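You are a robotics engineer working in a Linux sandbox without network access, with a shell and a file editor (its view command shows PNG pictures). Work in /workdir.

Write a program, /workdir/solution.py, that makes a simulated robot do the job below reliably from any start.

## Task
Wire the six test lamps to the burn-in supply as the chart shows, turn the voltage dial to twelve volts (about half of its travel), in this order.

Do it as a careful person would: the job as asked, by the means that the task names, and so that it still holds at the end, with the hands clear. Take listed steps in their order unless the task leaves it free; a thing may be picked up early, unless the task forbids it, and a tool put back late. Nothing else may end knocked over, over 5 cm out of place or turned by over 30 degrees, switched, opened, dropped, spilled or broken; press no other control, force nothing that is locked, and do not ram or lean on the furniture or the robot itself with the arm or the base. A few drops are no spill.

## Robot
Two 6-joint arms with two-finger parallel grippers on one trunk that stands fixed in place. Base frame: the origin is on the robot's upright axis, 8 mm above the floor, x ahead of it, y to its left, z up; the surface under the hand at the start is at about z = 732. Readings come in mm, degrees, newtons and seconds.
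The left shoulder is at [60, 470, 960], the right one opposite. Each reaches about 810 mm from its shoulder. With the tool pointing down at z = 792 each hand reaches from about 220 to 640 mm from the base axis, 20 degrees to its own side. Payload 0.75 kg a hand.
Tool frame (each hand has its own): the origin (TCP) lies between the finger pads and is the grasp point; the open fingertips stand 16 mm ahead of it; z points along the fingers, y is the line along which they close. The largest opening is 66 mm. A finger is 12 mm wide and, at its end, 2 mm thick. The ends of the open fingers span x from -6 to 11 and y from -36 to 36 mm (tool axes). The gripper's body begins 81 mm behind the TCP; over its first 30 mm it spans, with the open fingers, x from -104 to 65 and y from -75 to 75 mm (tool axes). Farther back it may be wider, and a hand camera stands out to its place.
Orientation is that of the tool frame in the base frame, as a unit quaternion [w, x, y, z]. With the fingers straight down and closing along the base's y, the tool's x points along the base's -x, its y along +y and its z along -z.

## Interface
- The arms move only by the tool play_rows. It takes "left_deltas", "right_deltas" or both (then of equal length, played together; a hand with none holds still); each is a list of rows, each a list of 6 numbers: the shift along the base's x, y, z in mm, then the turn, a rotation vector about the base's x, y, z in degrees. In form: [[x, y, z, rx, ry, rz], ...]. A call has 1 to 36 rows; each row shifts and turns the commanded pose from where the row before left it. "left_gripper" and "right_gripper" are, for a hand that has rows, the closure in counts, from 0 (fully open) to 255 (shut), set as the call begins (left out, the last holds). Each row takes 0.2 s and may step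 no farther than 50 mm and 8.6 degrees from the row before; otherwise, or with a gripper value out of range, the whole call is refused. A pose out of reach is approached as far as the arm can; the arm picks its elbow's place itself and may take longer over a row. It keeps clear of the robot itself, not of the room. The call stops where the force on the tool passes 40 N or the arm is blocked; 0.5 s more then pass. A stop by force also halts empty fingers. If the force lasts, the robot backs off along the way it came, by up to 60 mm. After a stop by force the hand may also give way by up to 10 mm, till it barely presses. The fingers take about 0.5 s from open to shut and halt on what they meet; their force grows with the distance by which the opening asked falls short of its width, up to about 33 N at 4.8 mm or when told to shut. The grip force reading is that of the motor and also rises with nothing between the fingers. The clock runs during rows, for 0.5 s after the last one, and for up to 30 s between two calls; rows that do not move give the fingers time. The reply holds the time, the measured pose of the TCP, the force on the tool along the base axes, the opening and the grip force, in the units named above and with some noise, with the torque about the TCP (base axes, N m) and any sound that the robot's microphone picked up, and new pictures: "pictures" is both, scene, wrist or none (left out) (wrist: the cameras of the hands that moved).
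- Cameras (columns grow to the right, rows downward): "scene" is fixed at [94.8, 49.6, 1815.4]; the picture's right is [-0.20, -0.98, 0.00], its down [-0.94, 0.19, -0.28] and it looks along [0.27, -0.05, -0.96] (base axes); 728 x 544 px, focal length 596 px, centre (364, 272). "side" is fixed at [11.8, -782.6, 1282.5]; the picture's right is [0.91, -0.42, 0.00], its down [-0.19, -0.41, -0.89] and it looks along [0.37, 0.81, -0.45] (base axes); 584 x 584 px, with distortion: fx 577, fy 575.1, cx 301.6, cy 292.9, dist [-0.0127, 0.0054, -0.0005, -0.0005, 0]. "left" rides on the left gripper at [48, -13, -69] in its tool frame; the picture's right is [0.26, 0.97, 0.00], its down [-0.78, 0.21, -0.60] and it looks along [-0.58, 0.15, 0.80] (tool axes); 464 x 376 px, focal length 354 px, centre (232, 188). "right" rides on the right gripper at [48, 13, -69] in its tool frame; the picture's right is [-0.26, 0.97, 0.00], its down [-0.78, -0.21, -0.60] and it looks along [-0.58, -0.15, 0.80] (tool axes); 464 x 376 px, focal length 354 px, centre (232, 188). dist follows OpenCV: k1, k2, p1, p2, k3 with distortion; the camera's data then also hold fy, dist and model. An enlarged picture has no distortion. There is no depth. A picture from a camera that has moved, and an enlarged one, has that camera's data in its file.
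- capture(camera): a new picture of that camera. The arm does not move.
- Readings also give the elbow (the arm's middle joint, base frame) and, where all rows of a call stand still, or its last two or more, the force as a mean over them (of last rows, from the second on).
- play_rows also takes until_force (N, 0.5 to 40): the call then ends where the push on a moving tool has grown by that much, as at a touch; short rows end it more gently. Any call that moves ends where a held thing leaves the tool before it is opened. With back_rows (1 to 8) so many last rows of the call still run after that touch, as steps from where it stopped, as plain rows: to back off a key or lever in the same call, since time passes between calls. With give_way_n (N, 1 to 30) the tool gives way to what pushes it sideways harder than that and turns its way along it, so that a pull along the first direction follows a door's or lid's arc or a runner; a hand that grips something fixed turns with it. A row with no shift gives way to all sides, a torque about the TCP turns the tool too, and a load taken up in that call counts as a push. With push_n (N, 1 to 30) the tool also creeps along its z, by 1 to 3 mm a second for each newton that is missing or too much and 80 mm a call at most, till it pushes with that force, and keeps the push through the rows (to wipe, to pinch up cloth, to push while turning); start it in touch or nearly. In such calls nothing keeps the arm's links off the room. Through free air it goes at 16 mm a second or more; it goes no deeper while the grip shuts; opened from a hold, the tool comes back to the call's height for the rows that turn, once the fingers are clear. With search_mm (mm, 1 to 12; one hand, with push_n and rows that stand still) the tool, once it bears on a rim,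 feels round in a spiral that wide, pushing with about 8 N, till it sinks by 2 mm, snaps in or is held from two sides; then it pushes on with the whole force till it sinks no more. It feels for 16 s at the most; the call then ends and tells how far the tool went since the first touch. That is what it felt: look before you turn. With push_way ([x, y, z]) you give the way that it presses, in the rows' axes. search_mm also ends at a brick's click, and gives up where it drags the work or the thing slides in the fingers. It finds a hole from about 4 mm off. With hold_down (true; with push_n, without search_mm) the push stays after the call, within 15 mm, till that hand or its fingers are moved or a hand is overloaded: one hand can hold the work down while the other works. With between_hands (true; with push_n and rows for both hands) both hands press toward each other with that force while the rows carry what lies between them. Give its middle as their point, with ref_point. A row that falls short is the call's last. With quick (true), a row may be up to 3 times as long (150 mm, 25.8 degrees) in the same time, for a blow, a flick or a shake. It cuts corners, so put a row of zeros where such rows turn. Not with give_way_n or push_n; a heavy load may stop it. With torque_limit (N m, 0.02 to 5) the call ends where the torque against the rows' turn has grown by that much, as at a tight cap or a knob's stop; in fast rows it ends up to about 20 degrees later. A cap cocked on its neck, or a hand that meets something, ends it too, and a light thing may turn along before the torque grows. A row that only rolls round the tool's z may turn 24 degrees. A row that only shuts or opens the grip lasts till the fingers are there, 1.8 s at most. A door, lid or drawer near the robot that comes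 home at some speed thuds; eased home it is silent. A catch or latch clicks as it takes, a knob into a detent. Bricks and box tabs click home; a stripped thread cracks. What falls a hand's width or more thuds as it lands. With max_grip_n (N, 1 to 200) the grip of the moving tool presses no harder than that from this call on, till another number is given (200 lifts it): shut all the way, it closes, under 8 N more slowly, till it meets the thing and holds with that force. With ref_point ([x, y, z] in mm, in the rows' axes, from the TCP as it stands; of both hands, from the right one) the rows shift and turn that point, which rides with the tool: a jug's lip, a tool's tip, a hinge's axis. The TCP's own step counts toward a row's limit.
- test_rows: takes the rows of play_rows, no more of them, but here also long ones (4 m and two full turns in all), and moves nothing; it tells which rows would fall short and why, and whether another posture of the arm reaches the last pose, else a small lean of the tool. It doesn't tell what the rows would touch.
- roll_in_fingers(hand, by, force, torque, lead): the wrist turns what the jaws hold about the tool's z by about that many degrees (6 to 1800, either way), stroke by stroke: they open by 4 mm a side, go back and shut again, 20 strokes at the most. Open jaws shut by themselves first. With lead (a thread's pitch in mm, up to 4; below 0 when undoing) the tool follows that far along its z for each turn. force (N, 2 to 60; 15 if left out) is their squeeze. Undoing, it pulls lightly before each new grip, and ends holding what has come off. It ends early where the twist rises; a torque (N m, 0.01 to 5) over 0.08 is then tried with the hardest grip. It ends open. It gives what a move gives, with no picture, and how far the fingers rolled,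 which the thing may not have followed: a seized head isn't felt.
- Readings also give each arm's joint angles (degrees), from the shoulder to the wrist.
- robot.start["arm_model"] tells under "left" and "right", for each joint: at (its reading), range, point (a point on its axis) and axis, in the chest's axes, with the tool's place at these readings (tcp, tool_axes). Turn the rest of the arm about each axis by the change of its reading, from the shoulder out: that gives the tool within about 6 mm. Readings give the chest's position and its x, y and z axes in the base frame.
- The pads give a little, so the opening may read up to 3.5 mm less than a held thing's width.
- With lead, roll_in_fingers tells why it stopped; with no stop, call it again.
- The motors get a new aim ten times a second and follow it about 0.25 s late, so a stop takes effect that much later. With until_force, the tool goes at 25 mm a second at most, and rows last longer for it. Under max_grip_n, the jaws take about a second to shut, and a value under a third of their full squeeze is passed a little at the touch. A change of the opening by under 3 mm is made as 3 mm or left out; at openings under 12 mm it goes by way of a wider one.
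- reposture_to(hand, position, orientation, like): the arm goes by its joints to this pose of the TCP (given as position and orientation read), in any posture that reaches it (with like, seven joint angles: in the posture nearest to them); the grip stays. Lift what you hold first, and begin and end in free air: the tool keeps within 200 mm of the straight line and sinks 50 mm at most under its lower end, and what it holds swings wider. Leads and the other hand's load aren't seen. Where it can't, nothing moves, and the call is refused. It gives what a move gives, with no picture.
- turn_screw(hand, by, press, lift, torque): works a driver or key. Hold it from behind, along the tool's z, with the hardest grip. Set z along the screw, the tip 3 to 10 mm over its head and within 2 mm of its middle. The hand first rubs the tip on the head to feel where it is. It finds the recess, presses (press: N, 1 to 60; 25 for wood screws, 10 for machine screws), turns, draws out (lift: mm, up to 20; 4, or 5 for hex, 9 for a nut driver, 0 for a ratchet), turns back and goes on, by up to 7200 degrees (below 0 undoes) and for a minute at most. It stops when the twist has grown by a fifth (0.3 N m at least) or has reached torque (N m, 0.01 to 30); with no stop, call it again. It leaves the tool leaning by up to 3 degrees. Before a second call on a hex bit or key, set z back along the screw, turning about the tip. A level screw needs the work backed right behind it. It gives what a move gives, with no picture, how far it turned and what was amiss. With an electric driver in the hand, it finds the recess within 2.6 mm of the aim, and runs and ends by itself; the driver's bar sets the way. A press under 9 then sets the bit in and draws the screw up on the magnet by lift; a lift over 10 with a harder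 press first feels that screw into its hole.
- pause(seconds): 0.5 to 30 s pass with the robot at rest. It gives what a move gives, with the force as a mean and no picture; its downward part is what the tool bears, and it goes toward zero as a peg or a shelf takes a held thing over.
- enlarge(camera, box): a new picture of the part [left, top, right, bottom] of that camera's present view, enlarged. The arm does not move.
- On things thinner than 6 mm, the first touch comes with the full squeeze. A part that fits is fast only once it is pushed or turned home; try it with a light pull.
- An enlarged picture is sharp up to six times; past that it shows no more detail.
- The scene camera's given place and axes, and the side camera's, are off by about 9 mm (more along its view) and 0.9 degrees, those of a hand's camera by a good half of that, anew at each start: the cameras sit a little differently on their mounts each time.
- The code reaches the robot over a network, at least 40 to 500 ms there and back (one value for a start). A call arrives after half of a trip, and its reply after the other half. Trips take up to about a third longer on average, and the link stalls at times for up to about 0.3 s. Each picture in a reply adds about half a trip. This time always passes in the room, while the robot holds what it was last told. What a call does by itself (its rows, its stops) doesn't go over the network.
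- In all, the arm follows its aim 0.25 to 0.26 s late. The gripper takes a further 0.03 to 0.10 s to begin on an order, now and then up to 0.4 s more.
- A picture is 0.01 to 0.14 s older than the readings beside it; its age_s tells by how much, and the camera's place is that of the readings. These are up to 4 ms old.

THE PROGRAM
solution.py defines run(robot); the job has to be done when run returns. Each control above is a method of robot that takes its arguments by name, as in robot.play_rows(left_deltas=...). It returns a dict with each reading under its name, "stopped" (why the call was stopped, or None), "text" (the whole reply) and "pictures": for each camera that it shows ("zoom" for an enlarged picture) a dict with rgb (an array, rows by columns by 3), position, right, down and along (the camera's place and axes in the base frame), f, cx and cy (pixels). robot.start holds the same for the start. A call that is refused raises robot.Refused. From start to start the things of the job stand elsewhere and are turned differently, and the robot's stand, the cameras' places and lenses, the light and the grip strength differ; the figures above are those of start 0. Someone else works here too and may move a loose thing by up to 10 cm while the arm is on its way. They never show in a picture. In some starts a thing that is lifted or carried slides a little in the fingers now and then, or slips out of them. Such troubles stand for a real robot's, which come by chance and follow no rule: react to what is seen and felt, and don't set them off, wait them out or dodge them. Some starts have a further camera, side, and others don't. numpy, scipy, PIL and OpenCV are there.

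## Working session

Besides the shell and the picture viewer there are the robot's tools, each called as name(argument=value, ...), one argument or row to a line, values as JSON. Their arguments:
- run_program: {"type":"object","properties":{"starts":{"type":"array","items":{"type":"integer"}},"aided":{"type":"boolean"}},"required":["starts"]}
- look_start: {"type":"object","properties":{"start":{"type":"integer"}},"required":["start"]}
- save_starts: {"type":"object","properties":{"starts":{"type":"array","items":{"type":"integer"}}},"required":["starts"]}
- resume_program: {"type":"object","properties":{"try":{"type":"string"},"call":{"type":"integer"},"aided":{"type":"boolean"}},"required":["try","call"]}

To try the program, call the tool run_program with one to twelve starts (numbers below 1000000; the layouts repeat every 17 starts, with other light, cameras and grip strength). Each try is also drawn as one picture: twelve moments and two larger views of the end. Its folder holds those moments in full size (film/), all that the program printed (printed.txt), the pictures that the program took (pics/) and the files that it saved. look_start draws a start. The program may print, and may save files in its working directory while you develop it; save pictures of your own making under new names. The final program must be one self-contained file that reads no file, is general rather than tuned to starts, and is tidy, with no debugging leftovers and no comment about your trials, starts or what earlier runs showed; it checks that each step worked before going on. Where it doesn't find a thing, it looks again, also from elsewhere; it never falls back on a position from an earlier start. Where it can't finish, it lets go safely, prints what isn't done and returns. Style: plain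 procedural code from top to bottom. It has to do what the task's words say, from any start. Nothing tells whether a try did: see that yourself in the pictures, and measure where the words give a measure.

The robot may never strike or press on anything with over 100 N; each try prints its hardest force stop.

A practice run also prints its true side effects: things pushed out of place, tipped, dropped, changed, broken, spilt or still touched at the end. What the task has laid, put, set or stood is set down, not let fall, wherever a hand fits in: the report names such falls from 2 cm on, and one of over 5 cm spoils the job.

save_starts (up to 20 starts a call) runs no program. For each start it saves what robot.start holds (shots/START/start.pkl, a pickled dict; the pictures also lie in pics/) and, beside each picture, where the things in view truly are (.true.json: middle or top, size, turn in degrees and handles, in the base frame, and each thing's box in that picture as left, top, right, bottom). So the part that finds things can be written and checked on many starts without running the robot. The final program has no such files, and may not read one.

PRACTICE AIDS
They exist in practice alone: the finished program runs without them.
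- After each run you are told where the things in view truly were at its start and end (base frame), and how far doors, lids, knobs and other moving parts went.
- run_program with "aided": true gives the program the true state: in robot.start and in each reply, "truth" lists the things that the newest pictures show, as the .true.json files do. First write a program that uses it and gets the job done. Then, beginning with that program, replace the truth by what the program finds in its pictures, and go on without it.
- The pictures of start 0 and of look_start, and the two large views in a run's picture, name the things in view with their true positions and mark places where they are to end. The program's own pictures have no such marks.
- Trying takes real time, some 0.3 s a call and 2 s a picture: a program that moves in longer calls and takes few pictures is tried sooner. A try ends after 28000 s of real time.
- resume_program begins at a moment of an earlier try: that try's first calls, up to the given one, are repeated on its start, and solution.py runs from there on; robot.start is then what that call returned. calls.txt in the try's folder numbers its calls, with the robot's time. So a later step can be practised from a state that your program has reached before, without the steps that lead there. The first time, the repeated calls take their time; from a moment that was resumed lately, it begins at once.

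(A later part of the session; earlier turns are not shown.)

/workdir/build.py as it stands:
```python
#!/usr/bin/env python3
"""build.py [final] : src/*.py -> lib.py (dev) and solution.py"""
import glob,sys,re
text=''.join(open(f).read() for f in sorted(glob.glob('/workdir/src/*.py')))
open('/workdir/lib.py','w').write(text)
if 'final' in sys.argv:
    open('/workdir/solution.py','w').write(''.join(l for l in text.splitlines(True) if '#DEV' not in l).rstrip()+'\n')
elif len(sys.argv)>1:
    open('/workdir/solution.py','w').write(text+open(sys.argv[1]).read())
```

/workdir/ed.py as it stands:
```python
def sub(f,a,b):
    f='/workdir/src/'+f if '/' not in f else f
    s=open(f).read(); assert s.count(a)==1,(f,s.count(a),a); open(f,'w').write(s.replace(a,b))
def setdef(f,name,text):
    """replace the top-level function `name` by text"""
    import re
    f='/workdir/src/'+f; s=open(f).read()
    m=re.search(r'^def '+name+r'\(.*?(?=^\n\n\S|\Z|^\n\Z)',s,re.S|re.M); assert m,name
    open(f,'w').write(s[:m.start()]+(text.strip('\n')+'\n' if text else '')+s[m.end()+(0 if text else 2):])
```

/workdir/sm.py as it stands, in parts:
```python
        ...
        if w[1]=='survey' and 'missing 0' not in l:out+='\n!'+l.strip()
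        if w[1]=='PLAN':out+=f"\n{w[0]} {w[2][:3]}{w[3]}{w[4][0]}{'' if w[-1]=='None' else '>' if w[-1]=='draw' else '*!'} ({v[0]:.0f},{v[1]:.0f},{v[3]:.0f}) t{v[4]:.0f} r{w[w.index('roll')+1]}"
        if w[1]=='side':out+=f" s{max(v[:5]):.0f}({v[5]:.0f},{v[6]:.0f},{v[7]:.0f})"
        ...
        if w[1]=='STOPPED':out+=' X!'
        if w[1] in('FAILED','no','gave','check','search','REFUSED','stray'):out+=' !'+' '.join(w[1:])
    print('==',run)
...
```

```bash
cd /workdir && cat src/f_plan.py
```

```text
# ---------------------------------------------------------------- planning

PICK_OPENING = 23.
# How far the hand stops over a plug, and a pin before its socket, to be looked at.
HOVER, STANDOFF = 34., 26.
# The upper front corner of the plate that bears the arms, with a margin, in the base frame.
STAND = np.array([190., 600., 840.])
# Within this distance from the bench's middle, a hand can turn any way without meeting the wall.
FREE_SIDE = 515.


def finger_points(side, opening):
    return np.array([(x, side * (opening / 2 + y), -up) for up in (0, 9, 18, 27, 37, 50, 66)
                     for x in np.linspace(-5.1 - .39 * up, 5.1 + .33 * up, 2 + min(up // 12, 2))
                     for y in (.1 * up, 1.5 + .42 * up)])


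def hand_points(opening):
    """Points on the hand's surface: fingers, rail, housing, bracket, camera and wrist."""
    return np.vstack([finger_points(-1, opening), finger_points(1, opening),
                      grid([-28, -3, 22], np.linspace(-76, 76, 7), [-89, -113]),
                      grid([-42, 15], [-30, 0, 30], [-113, -152]), grid([-117, -90, -63], [-24, 0, 24], [-111, -155]),
                      grid([27, 63], [-35, 0, 35], [-86, -109]), grid([-30, 30], [-35, 35], [-216])])


def box_distance(points, low, high):
    beyond = np.maximum(low - points, points - high)
    return norm(np.maximum(beyond, 0), axis=-1) + np.minimum(beyond.max(-1), 0)


def off_nearest(points, names):
    """The points, with their y taken from the nearest of these sockets."""
    lines = np.array([SOCKET_Y[name] for name in names])
    return points - lines[np.abs(points[..., 1:2] - lines).argmin(-1)][..., None] * Y


def clearance(job, poses, opening=PICK_OPENING):
    """For each pose of the tool, the room between the hand and the rig, the wired plugs, the stand or the wall."""
    local = hand_points(opening)
    points = transform(poses, local)
    at_holder = off_nearest(points, HOLDERS)
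    lamp_radius = np.interp(points[..., 2], [103, 135], [15, 26])
    gaps = [box_distance(points, [0, -140, -50], [100, 140, BOX_TOP]),
            box_distance(at_holder, [0, -33, -50], [66, 33, BOX_TOP]),
            np.maximum(np.hypot(points[..., 0] - 33, at_holder[..., 1]) - lamp_radius, points[..., 2] - 141) - 2,
            box_distance(transform(bench_pose(job), points), -STAND, STAND),
            np.where(local[:, 2] < -60, points[..., 2] - 10, 100), WALL - np.abs(points[..., 1])]
    if job.wired:
        gaps.append(box_distance(off_nearest(points, job.wired), [-45, -7, 38], [0, 7, 52]))
    return np.min(gaps, 0).min(-1)


def strain(job, arm, poses, opening=PICK_OPENING):
    """A cost for each pose of the tool: nought if it is easy, infinite if it is out of reach or collides.

    A wrist that is wound past half a turn would twist the lead as it unwinds.
    """
    joints = joints_for(job, arm, poses)
    ease, wound = comfort(joints), np.abs(joints[..., 3] + joints[..., 5]) > np.pi
    room = np.zeros(ease.shape)
    room[ease > 0] = clearance(job, poses[ease > 0], opening)
    return np.where(room > 2, 10 * ramp(ease, 18, 0) ** 2 + 8 * ramp(room, 9, 2) + 40 * wound, np.inf)


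def socket_pose(name, gap, roll=0.):
    """A plug's pose with its pin this far before a socket."""
    return frame((-PIN_END - gap, SOCKET_Y[name], SOCKET_Z), spin(0, np.radians(roll)))


def grip_pose(tilt, back, rise=0.):
    """The tool in a plug's frame, with the fingers crossing its axis this far behind its middle."""
    angle = np.radians(tilt)
    depth = 5.3 - rise - 5.1 * np.abs(np.sin(angle))
    return frame(np.stack([depth * np.tan(angle) - back, 0 * depth, -depth], -1), attitude(0, tilt))


def raised(pose):
    """The tool's pose for travelling, above the leads and away from the rig and the wall."""
    return frame(np.clip(place(pose), [-np.inf, -FREE_SIDE, 80], [-70, FREE_SIDE, np.inf]), pose[..., :3, :3])


def covered(job, points, colours):
    """How much of the leads of these colours the last survey showed at these points."""
    plan = np.max([job.cover[colour] for colour in colours], 0)
    sights = points - place(job.scene_pose)
    level = points - sights * (points[..., 2:] - PLAN_Z) / sights[..., 2:]
    return sample(plan, level[..., 1::-1] - [PLAN_Y[0], PLAN_X[0]])


def crowding(job, end, points):
    """The share of each set of points that is covered by leads other than this one."""
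    return covered(job, points, [colour for colour in COLOURS if colour != end.colour]).mean(-1)


def plug_distance(job, end, points):
    """How near each set of points comes to a loose plug of another lead."""
    gaps = [box_distance(transform(inv(other.plug), points), -PLUG_HALF - 6 * X, PLUG_HALF + 6 * X)
            for other in job.ends if other.colour != end.colour]
    return np.min([np.full(points.shape[:-1], 999), *gaps], (0, -1))


def insertion_costs(job, arm, name, grips):
    """For each grip, the cost of its easiest way into a socket, and the roll about the pin for it.

    A nearly straight elbow is avoided: its friction reads as a force that stops the push.
    """
    rolls = arm.side * np.array([0, -8, -16, -24, -32, 10, 20])
    seated = socket_pose(name, -11, rolls) @ grips[..., None, :, :]
    elbows = np.degrees(joints_for(job, arm, seated)[..., 2])
    costs = strain(job, arm, seated) + strain(job, arm, shifted(seated, -(STANDOFF + 11) * X))
    costs += .25 * np.abs(rolls) + 10 * ramp(elbows, 62, 30)
    return costs.min(-1), rolls[costs.argmin(-1)]


def grasp_options(job, arm, end, backs, turns):
    """Ways for an arm to take a loose plug, each with its grip, its roll about the plug and a cost.

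    The fingers stay above a cable that lies beside the plug, and shun other plugs and a cable that
    lies across it. After a setback the costs are shuffled, so that the next try differs from the last.
    """
    tilts, backs, turns = grid(range(10, 56, 5), backs, turns).T
    rolls = np.array([0, -7, 7, -14, 14, -21, 21, -28, 28, -35, 35])[:, None]
    beside = grid(range(-6, 7, 2), [-13, -11, -9, 9, 11, 13], [-3]) + place(grip_pose(tilts, backs))[:, None] * X
    across = grid(range(-14, 9, 2), [-3, 0, 3], [7]) - backs[:, None, None] * X
    hemmed = ramp(crowding(job, end, transform(end.plug, beside)), .01, .06)
    crossed = ramp(crowding(job, end, transform(end.plug, across)), .02, .15)
    blocked = ramp(plug_distance(job, end, transform(end.plug, beside)), 2, -1)
    grips = grip_pose(tilts, backs, 3.6 * hemmed) @ frame(rotation=spin(2, turns))
    tools = end.plug @ frame(rotation=spin(0, np.radians(rolls))) @ grips
    costs = strain(job, arm, tools) + strain(job, arm, raised(tools)) + .4 * np.abs(rolls) + turns
    costs += .3 * strain(job, arm, tools @ frame(-HOVER * Z), PICK_OPENING + 6)
    costs += 15 * ramp(np.degrees(joints_for(job, arm, raised(tools))[..., 2]), 45, 20)
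    costs += .15 * np.abs(tilts - 18) + .8 * np.abs(backs - 5) + hemmed * (4 + .3 * tilts) + 40 * crossed + 50 * blocked
    costs += 5 * job.setbacks[end.socket] * np.random.default_rng(job.setbacks[end.socket]).random(len(tilts))
    return SimpleNamespace(grips=grips, rolls=rolls[costs.argmin(0), 0], costs=costs.min(0))


def cheapest(plans):
    return min(plans, key=lambda plan: plan.cost)


def plan_wiring(job, end):
    """The best way to take a loose plug straight to its socket; its cost is infinite if there is none."""
    plans = []
    for arm in job.arms:
        options = grasp_options(job, arm, end, [5, 8, 1], [0])
        costs = options.costs + insertion_costs(job, arm, end.socket, options.grips)[0]
        best = costs.argmin()
        plans.append(SimpleNamespace(cost=costs[best], arm=arm, end=end, spot=None,
                                     grip=options.grips[best], roll=options.rolls[best]))
    return cheapest(plans)


# The patch of bench that a plug and the fingers beside it need, in the plug's frame.
FOOTPRINT = grid(range(-20, 25, 3), range(-15, 16, 3), [0])


def spot_costs(job, end, spots):
    """How unfit these poses are for a plug to lie in, next to the other leads."""
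    points = transform(spots, FOOTPRINT)
    return 120 * crowding(job, end, points) + 30 * ramp(plug_distance(job, end, points), 25, -5) ** 2


def free_spots(job, end):
    """Poses in which this plug could be laid down, with a cost for crowding and for wiring it from there."""
    x, y, yaw = grid(range(-185, -100, 20), range(-520, 521, 20), range(-90, 91, 30)).T
    spots = frame(np.c_[x, y, np.full(len(x), PLUG_HALF[2])], spin(2, np.radians(yaw)))
    costs = spot_costs(job, end, spots) + .02 * np.abs(y - SOCKET_Y[end.socket]) + .1 * np.abs(yaw - 50 * end.side)
    for name in set(job.chart[end.colour]) & set(job.wired):
        costs[np.hypot(x, y - SOCKET_Y[name]) > 400 - end.inset] = np.inf
    grips = grip_pose(np.arange(15, 50, 10), 5)
    return spots, costs + np.min([strain(job, arm, spots[:, None] @ grips)
                                  + insertion_costs(job, arm, end.socket, grips)[0] for arm in job.arms], (0, 2))


def outer_spots(job, end):
    """Poses far out for a lamp's plug, in which its whole lead lies on that lamp's half, with their costs.

    The other plug trails straight after the one that is pulled, and should stop before its socket.
    """
    heads = grid(range(-215, -34, 10), end.side * np.arange(500, 571, 10), [PLUG_HALF[2]])
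    ways = heads - tail_of(job, end)
    spots = frame(heads, spin(2, np.arctan2(ways[:, 1], ways[:, 0])))
    tails = spots @ frame(-LEAD_LENGTH * X)
    cable = transform(spots, grid(np.arange(-LEAD_LENGTH, 0, 4), [-8, -4, 0, 4, 8], [0]))
    costs = spot_costs(job, end, spots) + spot_costs(job, end, tails)
    costs += 150 * crowding(job, end, cable) + 20 * ramp(plug_distance(job, end, cable), 12, -4)
    costs += .3 * np.abs(end.side * tails[:, 1, 3] - np.clip(end.side * SOCKET_Y[job.chart[end.colour][1]] - 10, 30, 85))
    costs += 12 * ramp(tails[:, 0, 3], -60, -20) + 12 * ramp(tails[:, 0, 3], -195, -235)
    return spots, costs + .13 * np.abs(heads[:, 0] - end.plug[0, 3]) + 6 * ramp(heads[:, 0], -185, -215)


def plan_laying(job, end, spots, costs):
    """The best way to take a loose plug to one of these spots, which have these costs."""
    plans, chosen = [], np.argsort(costs)[:250]
    spots, costs = spots[chosen], costs[chosen]
    for arm in job.arms:
        options = grasp_options(job, arm, end, [5, 9, -2, -8, 20], [0, np.pi])
        for best in np.argsort(options.costs)[:6]:
            tools = spots @ options.grips[best]
            totals = options.costs[best] + costs + strain(job, arm, tools) + strain(job, arm, raised(tools))
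            plans.append(SimpleNamespace(cost=totals.min(), arm=arm, end=end, spot=spots[totals.argmin()],
                                         grip=options.grips[best], roll=options.rolls[best]))
    return cheapest(plans)


def plan_relay(job, end):
    """The best way to lay a plug on a free spot."""
    spots, costs = free_spots(job, end)
    return plan_laying(job, end, spots, costs + .03 * norm(place(spots) - place(end.plug), axis=1) + 30)


def pose_along(course, index):
    """A pose on a cable's course that points toward its start."""
    way = course[index - 6] - course[index + 6]
    return frame(course[index - 2:index + 3].mean(0), spin(2, np.arctan2(way[1], way[0])))


def plan_tugs(job, end):
    """Ways to draw a plug that cannot be taken into the open, by the lead's other end or by its cable."""
    holds = [SimpleNamespace(**{**vars(end), "plug": pose_along(end.course, index), "inset": 2.2 * index})
             for index in range(22, min(len(end.course) - 15, 110), 12)]
    shuffle = np.random.default_rng(job.setbacks[end.socket])
    plans = []
    for hold in other_ends(job, end) + holds:
        spots, costs = free_spots(job, hold)
        pulls = norm(place(spots) - place(end.plug), axis=1) - norm(place(hold.plug) - place(end.plug))
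        costs += 50 + 60 * ramp(pulls, 80, 30) + .03 * np.abs(pulls) + 8 * job.misses[end.colour] * shuffle.random()
        if hold.inset:
            costs += .15 * hold.inset + 3 * spot_costs(job, hold, hold.plug[None])
        plans.append(plan_laying(job, hold, spots, np.where(pulls > 25, costs, np.inf)))
    return plans


def other_ends(job, end):
    """The other end of the same lead, if it is loose."""
    return [other for other in job.ends if other.colour == end.colour and other.socket != end.socket]


def tail_of(job, end):
    """Where a lead's other end is; if it is hidden, where it would lie with the lead stretched out."""
    stops = [place(socket_pose(name, 30)) for name in job.chart[end.colour] if name in job.wired]
    stops += [place(other.plug) for other in other_ends(job, end)]
    return stops[0] if stops else place(end.plug) - end.side * LEAD_LENGTH * Y


DRAW, SUPPLY, HOLDER, WAIT = range(4)


def stage(job, end):
    """When a loose plug's turn comes.

    Each lead is first drawn over to its lamp's half of the bench, so that no plug has to pass under
    a wired lead. The supply is wired next, and the lamp holders last.
    """
    supply_y = end.side * (tail_of(job, end)[1] if end.socket in HOLDERS else -end.plug[1, 3])
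    if supply_y < -10 and job.draws[end.colour] < 3 and not set(job.chart[end.colour]) & set(job.wired):
        return DRAW if end.socket in HOLDERS else WAIT
    return HOLDER if end.socket in HOLDERS else SUPPLY


def hindrance(job, end):
    """How much moving this plug now would upset the others whose turn has come as well.

    It would carry off leads that lie on its own. Once wired, its lead runs out from the socket over
    the others: that covers plugs near its line, and a plug that has to come back across that line
    would wind its lead round this one.
    """
    line, total = SOCKET_Y[end.socket], 0
    for other in job.ends:
        if other.colour != end.colour and stage(job, other) == stage(job, end):
            total += 40 * end.burdens[other.colour]
            if stage(job, end) != DRAW:
                beyond = other.side * (other.plug[1, 3] - line)
                winds = ramp(beyond, -80, -30) * (other.side * (SOCKET_Y[other.socket] - line) < 0)
                buried = ramp(abs(beyond), 65, 45) * ramp(other.plug[0, 3], -100, -75)
                total += 50 * winds + 20 * ramp(abs(beyond), 100, 40) + 100 * buried
    return total


def plan_for(job, end):
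    """The best thing to do with a loose plug."""
    if stage(job, end) == DRAW:
        return plan_laying(job, end, *outer_spots(job, end))
    plan = plan_wiring(job, end)
    return plan if plan.cost < 45 else cheapest([plan, plan_relay(job, end)])


def plan_next(job):
    """The next thing to do with a loose plug, or None. A plug that might fall off the bench goes early."""
    ranked = []
    for end in job.ends:
        delay = hindrance(job, end) + 6 * job.setbacks[end.socket] ** 2 - 60 * ramp(end.plug[0, 3], -215, -240)
        ranked.append((delay + 200 * (end.match == 0) + 400 * stage(job, end), end))
    plans = []
    for delay, end in sorted(ranked, key=lambda entry: entry[0]):
        if plans and cheapest(plans).cost < delay:
            break
        plan = plan_for(job, end)
        plan.cost += 55 * (job.misses[end.colour] % 4)
        if plan.cost > 110:
            plan = cheapest([plan] + plan_tugs(job, end))
        plan.info = f"{end.colour}{end.socket}{'' if plan.spot is None else '*' + plan.end.socket}:{plan.cost:.0f}/{delay:.0f}"  #DEV
        plan.cost = .5 * plan.cost + delay
        plans.append(plan)
    note('ranks', *[plan.info for plan in plans])  #DEV
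    return cheapest(plans) if plans and np.isfinite(cheapest(plans).cost) else None


def plan_look(job, arm, target, bearing, elevation, distance, avoid=None):
    """A pose from which the arm's camera sees a point between its open fingers, about as asked, or None."""
    yaws, tilts, aims, distances = grid(bearing + np.arange(-45, 46, 10), range(0, 51, 10), [-12, 8, 28],
                                        distance * np.array([1, 1.2, 1.45, 1.75, 2.1, 2.5])).T
    axes, eye = attitude(yaws, tilts), place(camera_mount(arm))
    sights = (axes @ unit(-aims[:, None] * X - eye)[..., None])[..., 0]
    poses = frame(target - distances[:, None] * sights - axes @ eye, axes)
    costs = (((np.degrees(np.arctan2(sights[:, 1], sights[:, 0])) - bearing) / 7) ** 2
             + ((np.degrees(np.arcsin(-sights[:, 2])) - elevation) / 4) ** 2 + 8 * distances / distance)
    to_stand = (transform(bench_pose(job), [target])[0, 0] - STAND[0]) / np.maximum(sights[:, 0], .01)
    over_stand = job.bench[2] + target[2] - to_stand * sights[:, 2] > STAND[2] + 10
    usable = np.flatnonzero(over_stand & (poses[:, 2, 3] > 63) & (comfort(joints_for(job, arm, poses)) > 0))
    usable = usable[np.argsort(costs[usable])[:400]]
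    costs = costs[usable] + strain(job, arm, poses[usable], 66)
    for pose in poses[usable[np.argsort(costs)[:np.isfinite(costs).sum()]]]:
        if avoid is None or norm(transform(pose, hand_points(66))[:, None] - avoid, axis=2).min() > 55:
            return pose
    return None
```

```bash
cd /workdir && cat src/g_skill.py
```

```text
# ---------------------------------------------------------------- looking over the bench

PLAN_X, PLAN_Y, PLAN_Z = np.arange(BENCH_FRONT, 0), np.arange(-BENCH_SIDE, BENCH_SIDE), 4.
TILE_PITCH = 410.
# Where the left hand looks for missing plugs: x, y, z, yaw and tilt.
LOOKOUTS = ((-120, 380, 260, 75, -25), (-100, 240, 280, 80, -20), (-210, 300, 190, 0, -10),
            (-210, 140, 190, -20, -10), (-120, 240, 290, -105, -5))


def hide_wired(job, view):
    for name in job.wired:
        hide(view, transform(socket_pose(name, -10), grid([-26, 14], [-9, 9], [-9, 9])))
    return view


def loose_end(colour, plug, match, eye):
    """A plug as seen from some place. `inset` is how far from it its cable is taken instead."""
    return SimpleNamespace(colour=colour, plug=plug, match=match, eye=eye, inset=0)


def assign(job, end, name):
    """Gives a loose end its socket, and the side (1 left, -1 right) toward which it leads out."""
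    end.socket, end.side = name, 1 if name == max(job.chart[end.colour], key=SOCKET_Y.get) else -1
    return end


def check_sockets(job, tiles):
    """Strikes off the wired sockets whose plug is not home; gives the plugs that sit loose in their sockets."""
    loose = []
    for colour in COLOURS:
        for name in job.chart[colour]:
            view, home = tiles[round(SOCKET_Y[name] / TILE_PITCH)], socket_pose(name, -10)
            plug, match = fit_plug([plug_look(view, colour)], home, [5, 1.5, 0, 0, 0, 0], rounds=4)
            if shown_share(view, home) > .99 and (match[0] < .28 or plug[0, 3] < home[0, 3] - 5.5):
                if name in job.wired: note('UNSEATED', name, match, plug[0, 3])  #DEV
                job.wired.pop(name, None)
            if match[0] > .42 and name not in job.wired:
                note('LOOSE IN', name, match, plug[0, 3])  #DEV
                loose.append(loose_end(colour, plug, match[0] + .3, place(view.pose)))
    return loose


def likely_ends(job, colour, found):
    """Picks a lead's loose plugs from those found. A place where a close look has shown none is trusted less."""
    for end in found:
        end.trust = end.match - .15 * ramp(end.plug[0, 3] - BENCH_FRONT, 5, -5)
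        end.trust -= .12 * sum(norm(place(end.plug) - point) < 25 for point in job.phantoms[colour])
    names = [name for name in sorted(job.chart[colour], key=SOCKET_Y.get) if name not in job.wired]
    ends = []
    for end in sorted(found, key=lambda end: -end.trust):
        apart = all(40 < norm(place(end.plug) - place(other.plug)) < LEAD_LENGTH + 35 for other in ends)
        if end.trust > .58 and apart and len(ends) < len(names):
            ends.append(end)
            if end.trust < .72: note('weak', colour, end.trust, pp(end.plug)[:4])  #DEV
    if len(ends) == 1 < len(names) and (job.cover[colour] > .5).sum(0) @ (ends[0].plug[1, 3] - PLAN_Y) > 0:
        names = names[1:]
    return [assign(job, end, name) for end, name in zip(sorted(ends, key=lambda end: end.plug[1, 3]), names)]


def trace(job, colour, start, finish=None):
    """The course of a lead from one place to another, or as far as it can be followed."""
    own = job.cover[colour][::2, ::2]
    costs = 26 - 25 * np.maximum(own, .7 * np.max(list(job.cover.values()), 0)[::2, ::2])
    costs[:, [0, -1]] = 1e6
    width, costs = costs.shape[1], costs.ravel()
    steps = {1: 1, width - 1: 1.41, width: 1, width + 1: 1.41}
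    graph = diags([length * (costs[step:] + costs[:-step]) for step, length in steps.items()], list(steps))
    cells = grid(PLAN_X[::2], PLAN_Y[::2], [PLAN_Z])
    first = norm(cells - start, axis=1).argmin()
    effort, before = dijkstra(graph.tocsr(), directed=False, indices=first, return_predecessors=True)
    followed = effort * (effort < 3 * LEAD_LENGTH) * (own.ravel() > .8)
    way = [followed.argmax() if finish is None else norm(cells - finish, axis=1).argmin()]
    while way[-1] != first:
        way.append(before[way[-1]])
    return cells[way[::-1]]


def note_crossings(job, end):
    """Notes how much each other lead weighs on this plug's: it shows where that one is interrupted.

    A crossing counts the more the nearer it is to the plug, as it would be lifted with it.
    """
    end.course = trace(job, end.colour, place(end.plug), tail_of(job, end))
    course = np.vstack([end.course, (end.course[1:] + end.course[:-1]) / 2])
    hidden = ramp(covered(job, course, [end.colour]), .6, .2)
    within = norm(course - place(end.plug), axis=1) < np.c_[[90, 140, 200, np.inf]]
    end.burdens = {colour: ramp(within @ (hidden * ramp(covered(job, course, [colour]), .5, .9)), 1.8, 3).sum()
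                   for colour in COLOURS}


def read_bench(job, views, in_sockets):
    """Notes where the loose plugs lie and what the leads cover; gives the sockets whose plug was not found."""
    points = grid(PLAN_X, PLAN_Y, [PLAN_Z]).reshape(len(PLAN_X), -1, 3)
    pixels = [project(hide_wired(job, view), points) for view in views]
    first_clear = np.argmax([sample(view.clear, at) > .99 for view, at in zip(views, pixels)], 0)
    job.ends = []
    for colour in COLOURS:
        images = [likeness(view, colour) * (on_mat(view) if colour in ("black", "white") else 1) for view in views]
        job.cover[colour] = np.choose(first_clear, [sample(image * view.clear, at)
                                                    for view, image, at in zip(views, images, pixels)])
        found = [loose_end(colour, plug, match, place(view.pose))
                 for view, image in zip(views, images) for match, plug in spot_plugs(view, image)]
        job.ends += likely_ends(job, colour, found + [end for end in in_sockets if end.colour == colour])
    return set(SOCKET_Y) - set(job.wired) - {end.socket for end in job.ends}


def guess_hidden(job, missing):
    """Takes a plug that does not show to lie where its cable is last seen, going from the lead's other end."""
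    for colour in COLOURS:
        names = missing & set(job.chart[colour])
        if len(names) == 1:
            end = assign(job, loose_end(colour, None, 0, place(job.scene_pose)), names.pop())
            course = trace(job, colour, tail_of(job, end))[::-1]
            if len(course) > 30:
                end.plug = shifted(pose_along(course, 7), (PLUG_HALF[2] - PLAN_Z) * Z)
                job.ends.append(end)
                note('traced', colour, end.socket, len(course), pp(end.plug)[:4])  #DEV


def survey(job):
    """Looks over the bench with the scene camera, and with the hand cameras while plugs are missing."""
    whole = scene_view(job)
    save_job(job)  #DEV
    views = [enlarge(job, "scene", whole, grid([-275, 10], [y - 235, y + 235], [0]))
             for y in (0, TILE_PITCH, -TILE_PITCH)]
    in_sockets = check_sockets(job, views)
    missing = read_bench(job, views, in_sockets)
    for lookout in LOOKOUTS:
        if missing:
            views += hand_views(job, *lookout)
            missing = read_bench(job, views, in_sockets)
    if len(views) > 3:
        park(job, job.arms)
    guess_hidden(job, missing)
    for end in job.ends:
        note_crossings(job, end)
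    note('survey', ''.join(job.wired), 'missing', len(missing), len(views), job.sounds.replace('snap', '')); keep('tiles', views=views, wired=job.wired); mosaic(views, job)  #DEV


# ---------------------------------------------------------------- handling plugs

def refine_calibration(job, arm, views, pivot):
    """Learns from the rig in these views of a hand camera, and corrects their pose."""
    fit = track_rig([hide_wired(job, view) for view in views], pivot)
    note('  rig', arm.name, fit.agreeing, fit.found, fit.pivot - pivot, np.sqrt(np.diag(fit.covariance))[:3])  #DEV
    if is_sound(fit):
        arm.sightings.append(sighting(fit, arm.joints, (.4, .002)))
        calibrate(job)
        for view in views:
            view.pose = tool_pose(job, arm) @ camera_mount(arm)


def holds_plug(arm):
    return 10.5 < arm.width < 13.2


def retreat(job, arm):
    """Lets go and lifts the hand away."""
    nudge(job, arm, -arm.lead)
    set_opening(job, arm, max(PICK_OPENING, arm.width + 6))
    pose = tool_pose(job, arm) @ frame(-25 * Z)
    move(job, arm, pose, raised(pose), step=20)


def let_go(job, arm):
    """Lowers whatever the hand holds up to the bench, and leaves it there."""
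    if 1.5 < arm.width < 17 and tool_pose(job, arm)[2, 3] > 22:
        pose = raised(tool_pose(job, arm))
        move(job, arm, pose, shifted(pose, (9 - pose[2, 3]) * Z), step=12)
    retreat(job, arm)


def upright(plug):
    """The plug's pose without its roll, which the fingers will undo, and without a slight pitch."""
    pitch = np.arcsin(-plug[2, 0])
    return frame(place(plug), spin(2, heading(plug)) @ spin(1, pitch * (abs(pitch) > .09)))


def look_from_side(job, arm, end):
    """Looks at a loose plug from the side and corrects its pose; gives the look, or None if it is not there."""
    yaw = np.degrees(heading(end.plug))
    bearing = min((-40, 0, 40), key=lambda way: abs(np.cos(np.radians(way - yaw))) + abs(way + 5 * arm.side) / 300)
    lookout = plan_look(job, arm, place(end.plug), bearing, 50, 165)
    if lookout is None or move(job, arm, raised(shifted(lookout, 50 * Z)), lookout, opening=66):
        return None
    view = hand_view(job, arm)
    refine_calibration(job, arm, [view], place(end.plug))
    look = plug_look(view, end.colour)
    sight = end.eye - place(end.plug)
    fits = []
    for rise in (0, 6, 16, 27, 38):
        guess = shifted(end.plug, sight * rise / sight[2])
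        plug, match = fit_plug([look], guess, [3, 1.5, 4, .2, .25, .1] if rise else [5, 5, 0, 0, 0, .12])
        strayed = norm(np.cross(place(plug) - place(guess), unit(sight)))
        fits.append((match[0] - .015 * max(strayed - 3, 0) - .07 * (rise > 0), plug))
    score, plug = max(fits, key=lambda fit: fit[0])
    note('  side', np.array([fit[0] for fit in fits]) * 100, pp(inv(end.plug) @ plug)); draw('side', view, plug, end.plug)  #DEV
    keep('side', view=view, end=end)  #DEV
    if score < .3:
        job.phantoms[end.colour].append(place(end.plug))
        return None
    end.plug = upright(plug)
    return look


def grasp_pose(plan):
    return plan.end.plug @ frame(rotation=spin(0, np.radians(plan.roll))) @ plan.grip


def hover(job, plan):
    """Brings the open fingers over what they are to take; tells whether they got there."""
    above = grasp_pose(plan) @ frame(-HOVER * Z)
    return not move(job, plan.arm, raised(tool_pose(job, plan.arm)), raised(above), above, opening=PICK_OPENING + 6)


def look_from_above(job, plan, look):
    """Hovers over the plug and corrects its pose from there and from the side look; tells whether both show it."""
    arm, end = plan.arm, plan.end
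    if not hover(job, plan):
        return False
    looks = [look, plug_look(hand_view(job, arm), end.colour)]
    keep('pick', looks=[v for v, _ in looks], plug=end.plug, colour=end.colour)  #DEV
    sight, fits = unit(place(end.plug) - place(look[0].pose)), []
    for farther in (0, 8, -8, 16, -16):
        fits.append(fit_plug(looks, shifted(end.plug, farther * sight), [3, 3, 3, .15, .12, .1]))
        if fits[-1][1].min() > .55:
            break
    plug, match = max(fits, key=lambda fit: fit[1].sum() + .1 * (fit is fits[0]))
    note('  both', match * 100, pp(inv(end.plug) @ plug), plug[2, 3], len(fits)); draw('pre', looks[1][0], plug, end.plug)  #DEV
    end.plug = upright(plug)
    return match.min() > .25


def has_moved(first, second, distance):
    return np.abs(difference(first, second) * [1, 1, 1, 30, 30, 30]).max() > distance


def approach(job, plan):
    """Brings a hand over the plug, planning anew if it lies otherwise than expected; gives the plan, or None."""
    end, planned = plan.end, plan.end.plug
    if end.inset:
        return plan if hover(job, plan) else None
    look = look_from_side(job, plan.arm, end)
    for _ in range(3 if look else 0):
        if has_moved(planned, end.plug, 4):
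            watcher, planned = plan.arm, end.plug
            plan = plan_for(job, end) if plan.spot is None else plan_laying(job, end, plan.spot[None], np.zeros(1))
            note('  replan', plan.cost, plan.arm.name, 'tilt', tilt_of(plan.grip), place(plan.grip), 'roll', plan.roll, None if plan.spot is None else pp(plan.spot)[:4])  #DEV
            if not np.isfinite(plan.cost):
                break
            if plan.arm is not watcher:
                park(job, [watcher])
        expected = end.plug
        if not look_from_above(job, plan, look):
            break
        if not has_moved(expected, end.plug, 9):
            return plan
    return None


def pick(job, plan):
    """Grips the plug under the hand and lifts it; gives its pose in the tool's frame, or None."""
    arm, plug, target = plan.arm, plan.end.plug, grasp_pose(plan)
    lowest = transform(target, grid([-5.1, 5.1], [-PICK_OPENING / 2 - 1, PICK_OPENING / 2 + 1], [0]))[:, 2].min()
    target = shifted(target, max(0, min(plug[2, 3] - PLUG_HALF[2], 2) - 1 - lowest) * Z)
    if move(job, arm, target @ frame(-17 * Z), opening=PICK_OPENING) or move(job, arm, target @ frame(-6 * Z), step=6):
        return None
    move(job, arm, target)
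    settle(job, arm, target, tolerance=1.3, tries=1)
    settle(job, arm, target, tolerance=3, tries=2)
    note('  at', difference(target, tool_pose(job, arm)) * D6, arm.width)  #DEV
    set_opening(job, arm, 0)
    tool = tool_pose(job, arm)
    held = inv(tool) @ plug
    pin = transform(plug, [PIN_END * X])[0]
    overhung = plug[2, 3] > 35 or any(abs(SOCKET_Y[name] - plug[1, 3]) < 35 for name in job.wired)
    way = [shifted(tool, 3 * Z - (pin[0] + 48) * X)] if overhung and pin[0] > -45 else [tool]
    way.append(shifted(way[0], 22 * Z - 14 * plug[:3, 0] * ramp(plug[0, 0], .2, .6)))
    note('  width', arm.width)  #DEV
    least = 10.5 if plan.spot is None else 1.5
    if not least < arm.width < 17 or move(job, arm, *way, raised(way[1]), step=20) or arm.width < least:
        return None
    if arm.width > 13.2:
        note('  stray', arm.width)  #DEV
        move(job, arm, way[1], shifted(way[0], 4 * Z), step=12)
        return None
    pitch, roll = np.arctan2(-held[2, 0], held[0, 0]), np.pi * (held[1, 1] < 0)
    return frame(place(held) * [1, 0, 1], spin(1, pitch) @ spin(0, roll))


def lay_down(job, arm, held, spot):
    """Sets the held plug on the bench and lets go."""
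    target = spot @ inv(held)
    if not move(job, arm, raised(tool_pose(job, arm)), raised(target), shifted(target, 20 * Z), step=25):
        move(job, arm, shifted(target, Z), step=6)
    let_go(job, arm)


def put_back(job, arm, end, held):
    """Lays a plug that could not be wired on a free spot, to be taken afresh."""
    spots, costs = free_spots(job, end)
    costs += strain(job, arm, spots @ inv(held)) + .1 * np.abs(spots[:, 1, 3] - tool_pose(job, arm)[1, 3])
    if arm.width > 1.5 and np.isfinite(costs.min()):
        lay_down(job, arm, held, spots[costs.argmin()])
    else:
        let_go(job, arm)


def measure_held(job, arm, helper, colour, name, held):
    """The held plug's pose in the tool's frame as the socket sees it, or None.

    The hand's own camera tells how far to the side of the socket the fingers are; the helper's
    camera tells the plug's height, depth and pitch.
    """
    socket = np.array([0, SOCKET_Y[name], SOCKET_Z])
    tool, held = tool_pose(job, arm), frame(place(held) * [1, 0, 1], held[:3, :3])
    own = hide_wired(job, hand_view(job, arm))
    hide(own, transform(tool @ held, grid([-24, 16], [-7, 7], [-7, 7.5])))
    own_fit = fit_camera([own], rig_edges(place(own.pose)), socket, (1.5, .006), (4, 3, 2, 1.5, 1))
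    sight = unit(socket - place(own.pose))
    miss = own_fit.pivot - socket
    seen_tool = shifted(tool, (miss[1] - miss[0] * sight[1] / sight[0]) * Y)

    wide = hand_view(job, helper)
    close = hide_fingers(helper, enlarge(job, helper.name, wide, socket + grid([-78, 6], [-12, 12], [-18, 20])))
    for view in (wide, close):
        hide_wired(job, view)
        for side in (-1, 1):
            hide(view, transform(seen_tool, finger_points(side, arm.width) * [1.15, 1, 1] + Z))
    plug_view = reposed(close, None)
    plug_view.clear = close.clear.copy()
    for view in (wide, close):
        hide(view, transform(tool, grid([-45, 63], [-78, 78], [-70, -160])))
        hide(view, transform(tool @ held, grid([-24, 25], [-7, 7], [-7, 7])))
    fit = fit_camera([wide, close], rig_edges(place(wide.pose)), socket, (3, .012), (5, 3, 2, 1.5, 1))
    plug_view.pose = fit.pose
    look, fits = (plug_view, tone(close, colour)), []
    for slide, pitch in grid([0, 9, -9, 18], [0, -.3, .3]):
        fits.append(fit_plug([look], seen_tool @ held @ frame(slide * X, spin(1, pitch)), [3, 0, 2.5, 0, .12, 0]))
        if fits[-1][1][0] > .72:
            break
    plug, match = max(fits, key=lambda fit: fit[1][0])
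    keep('held', own=own, wide=wide, close=plug_view, tool=tool, seen=seen_tool, held=held, colour=colour, name=name, plug=plug)  #DEV
    note('  own', own_fit.agreeing, own_fit.found, miss, 'obs', fit.agreeing, fit.found, fit.pivot - socket, 'plug', match * 100, pp(inv(tool @ held) @ plug))  #DEV
    draw('obs', plug_view, plug, tool @ held); draw('own', reposed(own, own_fit.pose), plug)  #DEV
    return inv(tool) @ plug if is_sound(fit) and match[0] > .2 else None


def stir(slopes, radius, ways):
    """Changes of the aim that take the pin once round a circle, and leave the joints bearing their old ways."""
    angles = np.arange(9) * np.pi / 4
    circle = np.zeros((11, 6))
    circle[1:-1, 1], circle[1:-1, 2] = radius * np.sin(angles), radius * np.cos(angles)
    steps = joint_steps(slopes, np.diff(circle, axis=0), shoulder=False)
    leads = np.vstack([ways, np.where(np.abs(steps) > 1e-6, np.sign(steps), ways), ways]) * DEAD_BAND
    return np.vstack([steps, STILL]) + np.diff(leads, axis=0)


# The pushes (N) and radii (mm) with which a pin that does not enter is stirred, one after the other.
STIRS = ((7, .7), (9, 1.2), (10, 2.), (10, 3.), (15, 1.), (21, 1.))


def push_home(job, arm, pin, mouth):
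    """Brings the pin to the socket's mouth and pushes it in straight; tells whether it snapped home.

    The arm gives under load, so each joint's aim is led by its share of the push, and what the pin
    strays sideways is taken back. The push stays light till the pin has found the bore.
    """
    for gap in (19, 13, 8, 4, 1):
        if move(job, arm, shifted(mouth, -gap * X) @ inv(pin)):
            return False
    slopes = jacobian(job, arm, pin)
    forward = joint_steps(slopes, np.eye(6)[0])
    stirs, aim, snaps = list(STIRS), mouth, job.sounds.count("snap")
    advance, push, limit, stopped = 2.5, 0., 6., None
    for _ in range(30):
        now = tool_pose(job, arm) @ pin
        note('    pin', difference(mouth, now) * D6, arm.force.round(), float(push), job.reply.get('heard') or '')  #DEV
        if job.sounds.count("snap") > snaps or not holds_plug(arm) or now[0, 3] > 15:
            break
        if now[0, 3] > BORE_DEPTH and aim is mouth:
            aim, limit, stirs = frame((place(now) + place(mouth)) / 2, mouth[:3, :3]), 40., []
        radius = 0
        if advance < .6 and push > limit - 1:
            if not stirs:
                break
            limit, radius = stirs.pop(0)
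            radius = min(radius, 1.2) if now[0, 3] > 2.7 else radius
            note('    stir', radius)  #DEV
        more = min(7 if stopped else 1.8 * (2.5 - advance), limit - push)
        step = np.linalg.solve(slopes, np.r_[advance, .7 * difference(now, aim)[1:]]) + GIVE * slopes[0] * more
        if stopped:
            stopped = nudge(job, arm, step + np.sign(forward) * DEAD_BAND + 1.5 * forward + GIVE * slopes[0] * push)
        elif radius:
            stopped = nudge(job, arm, step, *stir(slopes, radius, np.sign(forward)), STILL)
        else:
            stopped = nudge(job, arm, step / 2, step / 2, STILL)
        advance = np.clip((tool_pose(job, arm) @ pin)[0, 3] - now[0, 3], -1, 2.5)
        push += more
    return job.sounds.count("snap") > snaps


def draw_back(job, arm, pin, mouth):
    """Pulls the pin straight back from a socket that it has not gone home in."""
    nudge(job, arm, -arm.lead / 2, -arm.lead / 2)
    slopes = jacobian(job, arm, pin)
    forward = joint_steps(slopes, np.eye(6)[0])
    step = -np.sign(forward) * DEAD_BAND - 4 * forward
    for _ in range(6):
        if (tool_pose(job, arm) @ pin)[0, 3] > 1:
            nudge(job, arm, step)
            step = -2 * forward - 7 * GIVE * slopes[0] + step * (not arm.lead.any())
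    arm.lead = arm.lead.clip(-DEAD_BAND, DEAD_BAND)
    move(job, arm, shifted(mouth, -STANDOFF * X) @ inv(pin), step=12)


def way_to(job, arm, waiting):
    """Poses that take a held plug before its socket. From far out it turns first, so the slack falls to the front."""
    y = tool_pose(job, arm)[1, 3]
    turned = frame((-85, .95 * y, 85), spin(2, .25 * np.sign(y)) @ waiting[:3, :3])
    far_out = abs(y) > abs(waiting[1, 3]) + 60 and np.isfinite(strain(job, arm, turned[None])[0])
    return [turned] * bool(far_out) + [raised(waiting), waiting]


def insert(job, arm, end, held):
    """Takes the held plug to its socket and seats it, with the other hand's camera watching."""
    name = end.socket
    helper = next(other for other in job.arms if other is not arm)
    for attempt in range(4):
        cost, roll = insertion_costs(job, arm, name, inv(held))
        waiting = shifted(socket_pose(name, STANDOFF, roll) @ inv(held), 3.5 * arm.side * Y)
        hand = transform(np.array([waiting, shifted(waiting, 36 * X)]), hand_points(PICK_OPENING)).reshape(-1, 3)
        lookout = plan_look(job, helper, place(socket_pose(name, 0)), 62 * arm.side, 24, 180, hand)
        note('  insert', cost, roll, np.degrees(joints_for(job, arm, waiting)[2]), None if lookout is None else place(lookout))  #DEV
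        way = [waiting] if attempt else way_to(job, arm, waiting)
        if lookout is None or move(job, arm, *way, step=25) or not holds_plug(arm):
            break
        if move(job, helper, lookout, opening=66):
            break
        measured = measure_held(job, arm, helper, end.colour, name, held)
        if measured is None:
            break
        held, pin = measured, measured @ frame(PIN_END * X)
        seated = socket_pose(name, -10, roll) @ inv(held)
        if clearance(job, seated, 13) < 0 or comfort(joints_for(job, arm, seated)) < -5:
            note('  no room', clearance(job, seated, 13), comfort(joints_for(job, arm, seated)))  #DEV
            break
        mouth = socket_pose(name, 0, roll) @ frame(PIN_END * X)
        if push_home(job, arm, pin, mouth):
            retreat(job, arm)
            job.wired[name] = end.colour
            return True
        draw_back(job, arm, pin, mouth)
    note('  gave up', arm.width)  #DEV
    park(job, [helper])
    put_back(job, arm, end, held)
    return False


def move_plug(job, plan):
    """Wires a loose plug or lays it in a better place; tells whether that took the job a step further."""
    end, drawing = plan.end, stage(job, plan.end) == DRAW
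    note('PLAN', end.colour, end.socket, plan.arm.name, pp(end.plug)[:4], 'tilt', tilt_of(plan.grip), place(plan.grip), 'roll', plan.roll, None if plan.spot is None else pp(plan.spot)[:4], *['draw'] * drawing, *['cable'] * (end.inset > 0), *['rev'] * int(plan.grip[1, 1] < 0))  #DEV
    job.misses[end.colour] += 1
    plan = approach(job, plan)
    if plan is None:
        note('FAILED look')  #DEV
        return False
    held = pick(job, plan)
    if held is None:
        note('FAILED pick')  #DEV
        let_go(job, plan.arm)
        return False
    job.misses[end.colour] = 0
    if plan.spot is None:
        return insert(job, plan.arm, end, held)
    lay_down(job, plan.arm, held, plan.spot)
    job.draws[end.colour] += drawing
    return drawing


def wire_lamps(job):
    """Surveys the bench and moves one plug at a time, till all are in their sockets."""
    while sum(job.setbacks.values()) < 30:
        survey(job)
        if len(job.wired) == len(SOCKET_Y):
            return True
        plan = plan_next(job)
        if plan is None:
            break
        if not move_plug(job, plan):
            job.setbacks[plan.end.socket] += 1
    return False
```

```bash
cd /workdir && python build.py empty.py && python -c "import solution" && cp -r src src_018 && python - <<'E'
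from ed import sub
s=open('sm.py').read()
s=s.replace("""{'' if w[-1]=='None' else '>' if w[-1]=='draw' else '*!'} ({v[0]""","""{'' if 'None' in w else '>' if 'draw' in w else '*!'}{'C' if 'cable' in w else ''}{'R' if 'rev' in w else ''} ({v[0]""")
s=s.replace("'REFUSED','stray')","'REFUSED','stray','traced','UNSEATED','LOOSE')")
open('sm.py','w').write(s)
E
python sm.py 016_start35 | head
```

```text
== 016_start35
[168] survey  missing 1 9
[200] survey  missing 1 9
[311] bla5r (-122,-87,88) t45 r0 s63(-1,1,0) b68,76(z6 p3) at(1,-1,-0) w12.0 |c3 r8 e68 m65(2,0,p-2)~~ X X S40
[426] blu1l (-70,84,-89) t15 r7 s79(1,0,0) b81,88(z7 p2) at(3,-2,6) w7.3 FAILED pick
[445] blu1l* (-66,83,-85) t15 r14 s79(1,-0,0) b81,90(z7 p3) at(0,-1,0) w11.8
[502] red2l (-51,91,-67) t15 r0 s88(1,0,0) b91,79(z6 p1) X FAILED pick
[515] red2l (-51,91,-67) t15 r0 s88(0,-0,0) b91,82(z6 p0) X FAILED pick
[529] red2l (-51,92,-68) t20 r7 s88(1,-0,0) b91,80(z5 p1) X FAILED pick
[543] red2l (-50,91,-69) t15 r0 s88(0,-0,0) b90,74(z6 p1) X FAILED pick
```

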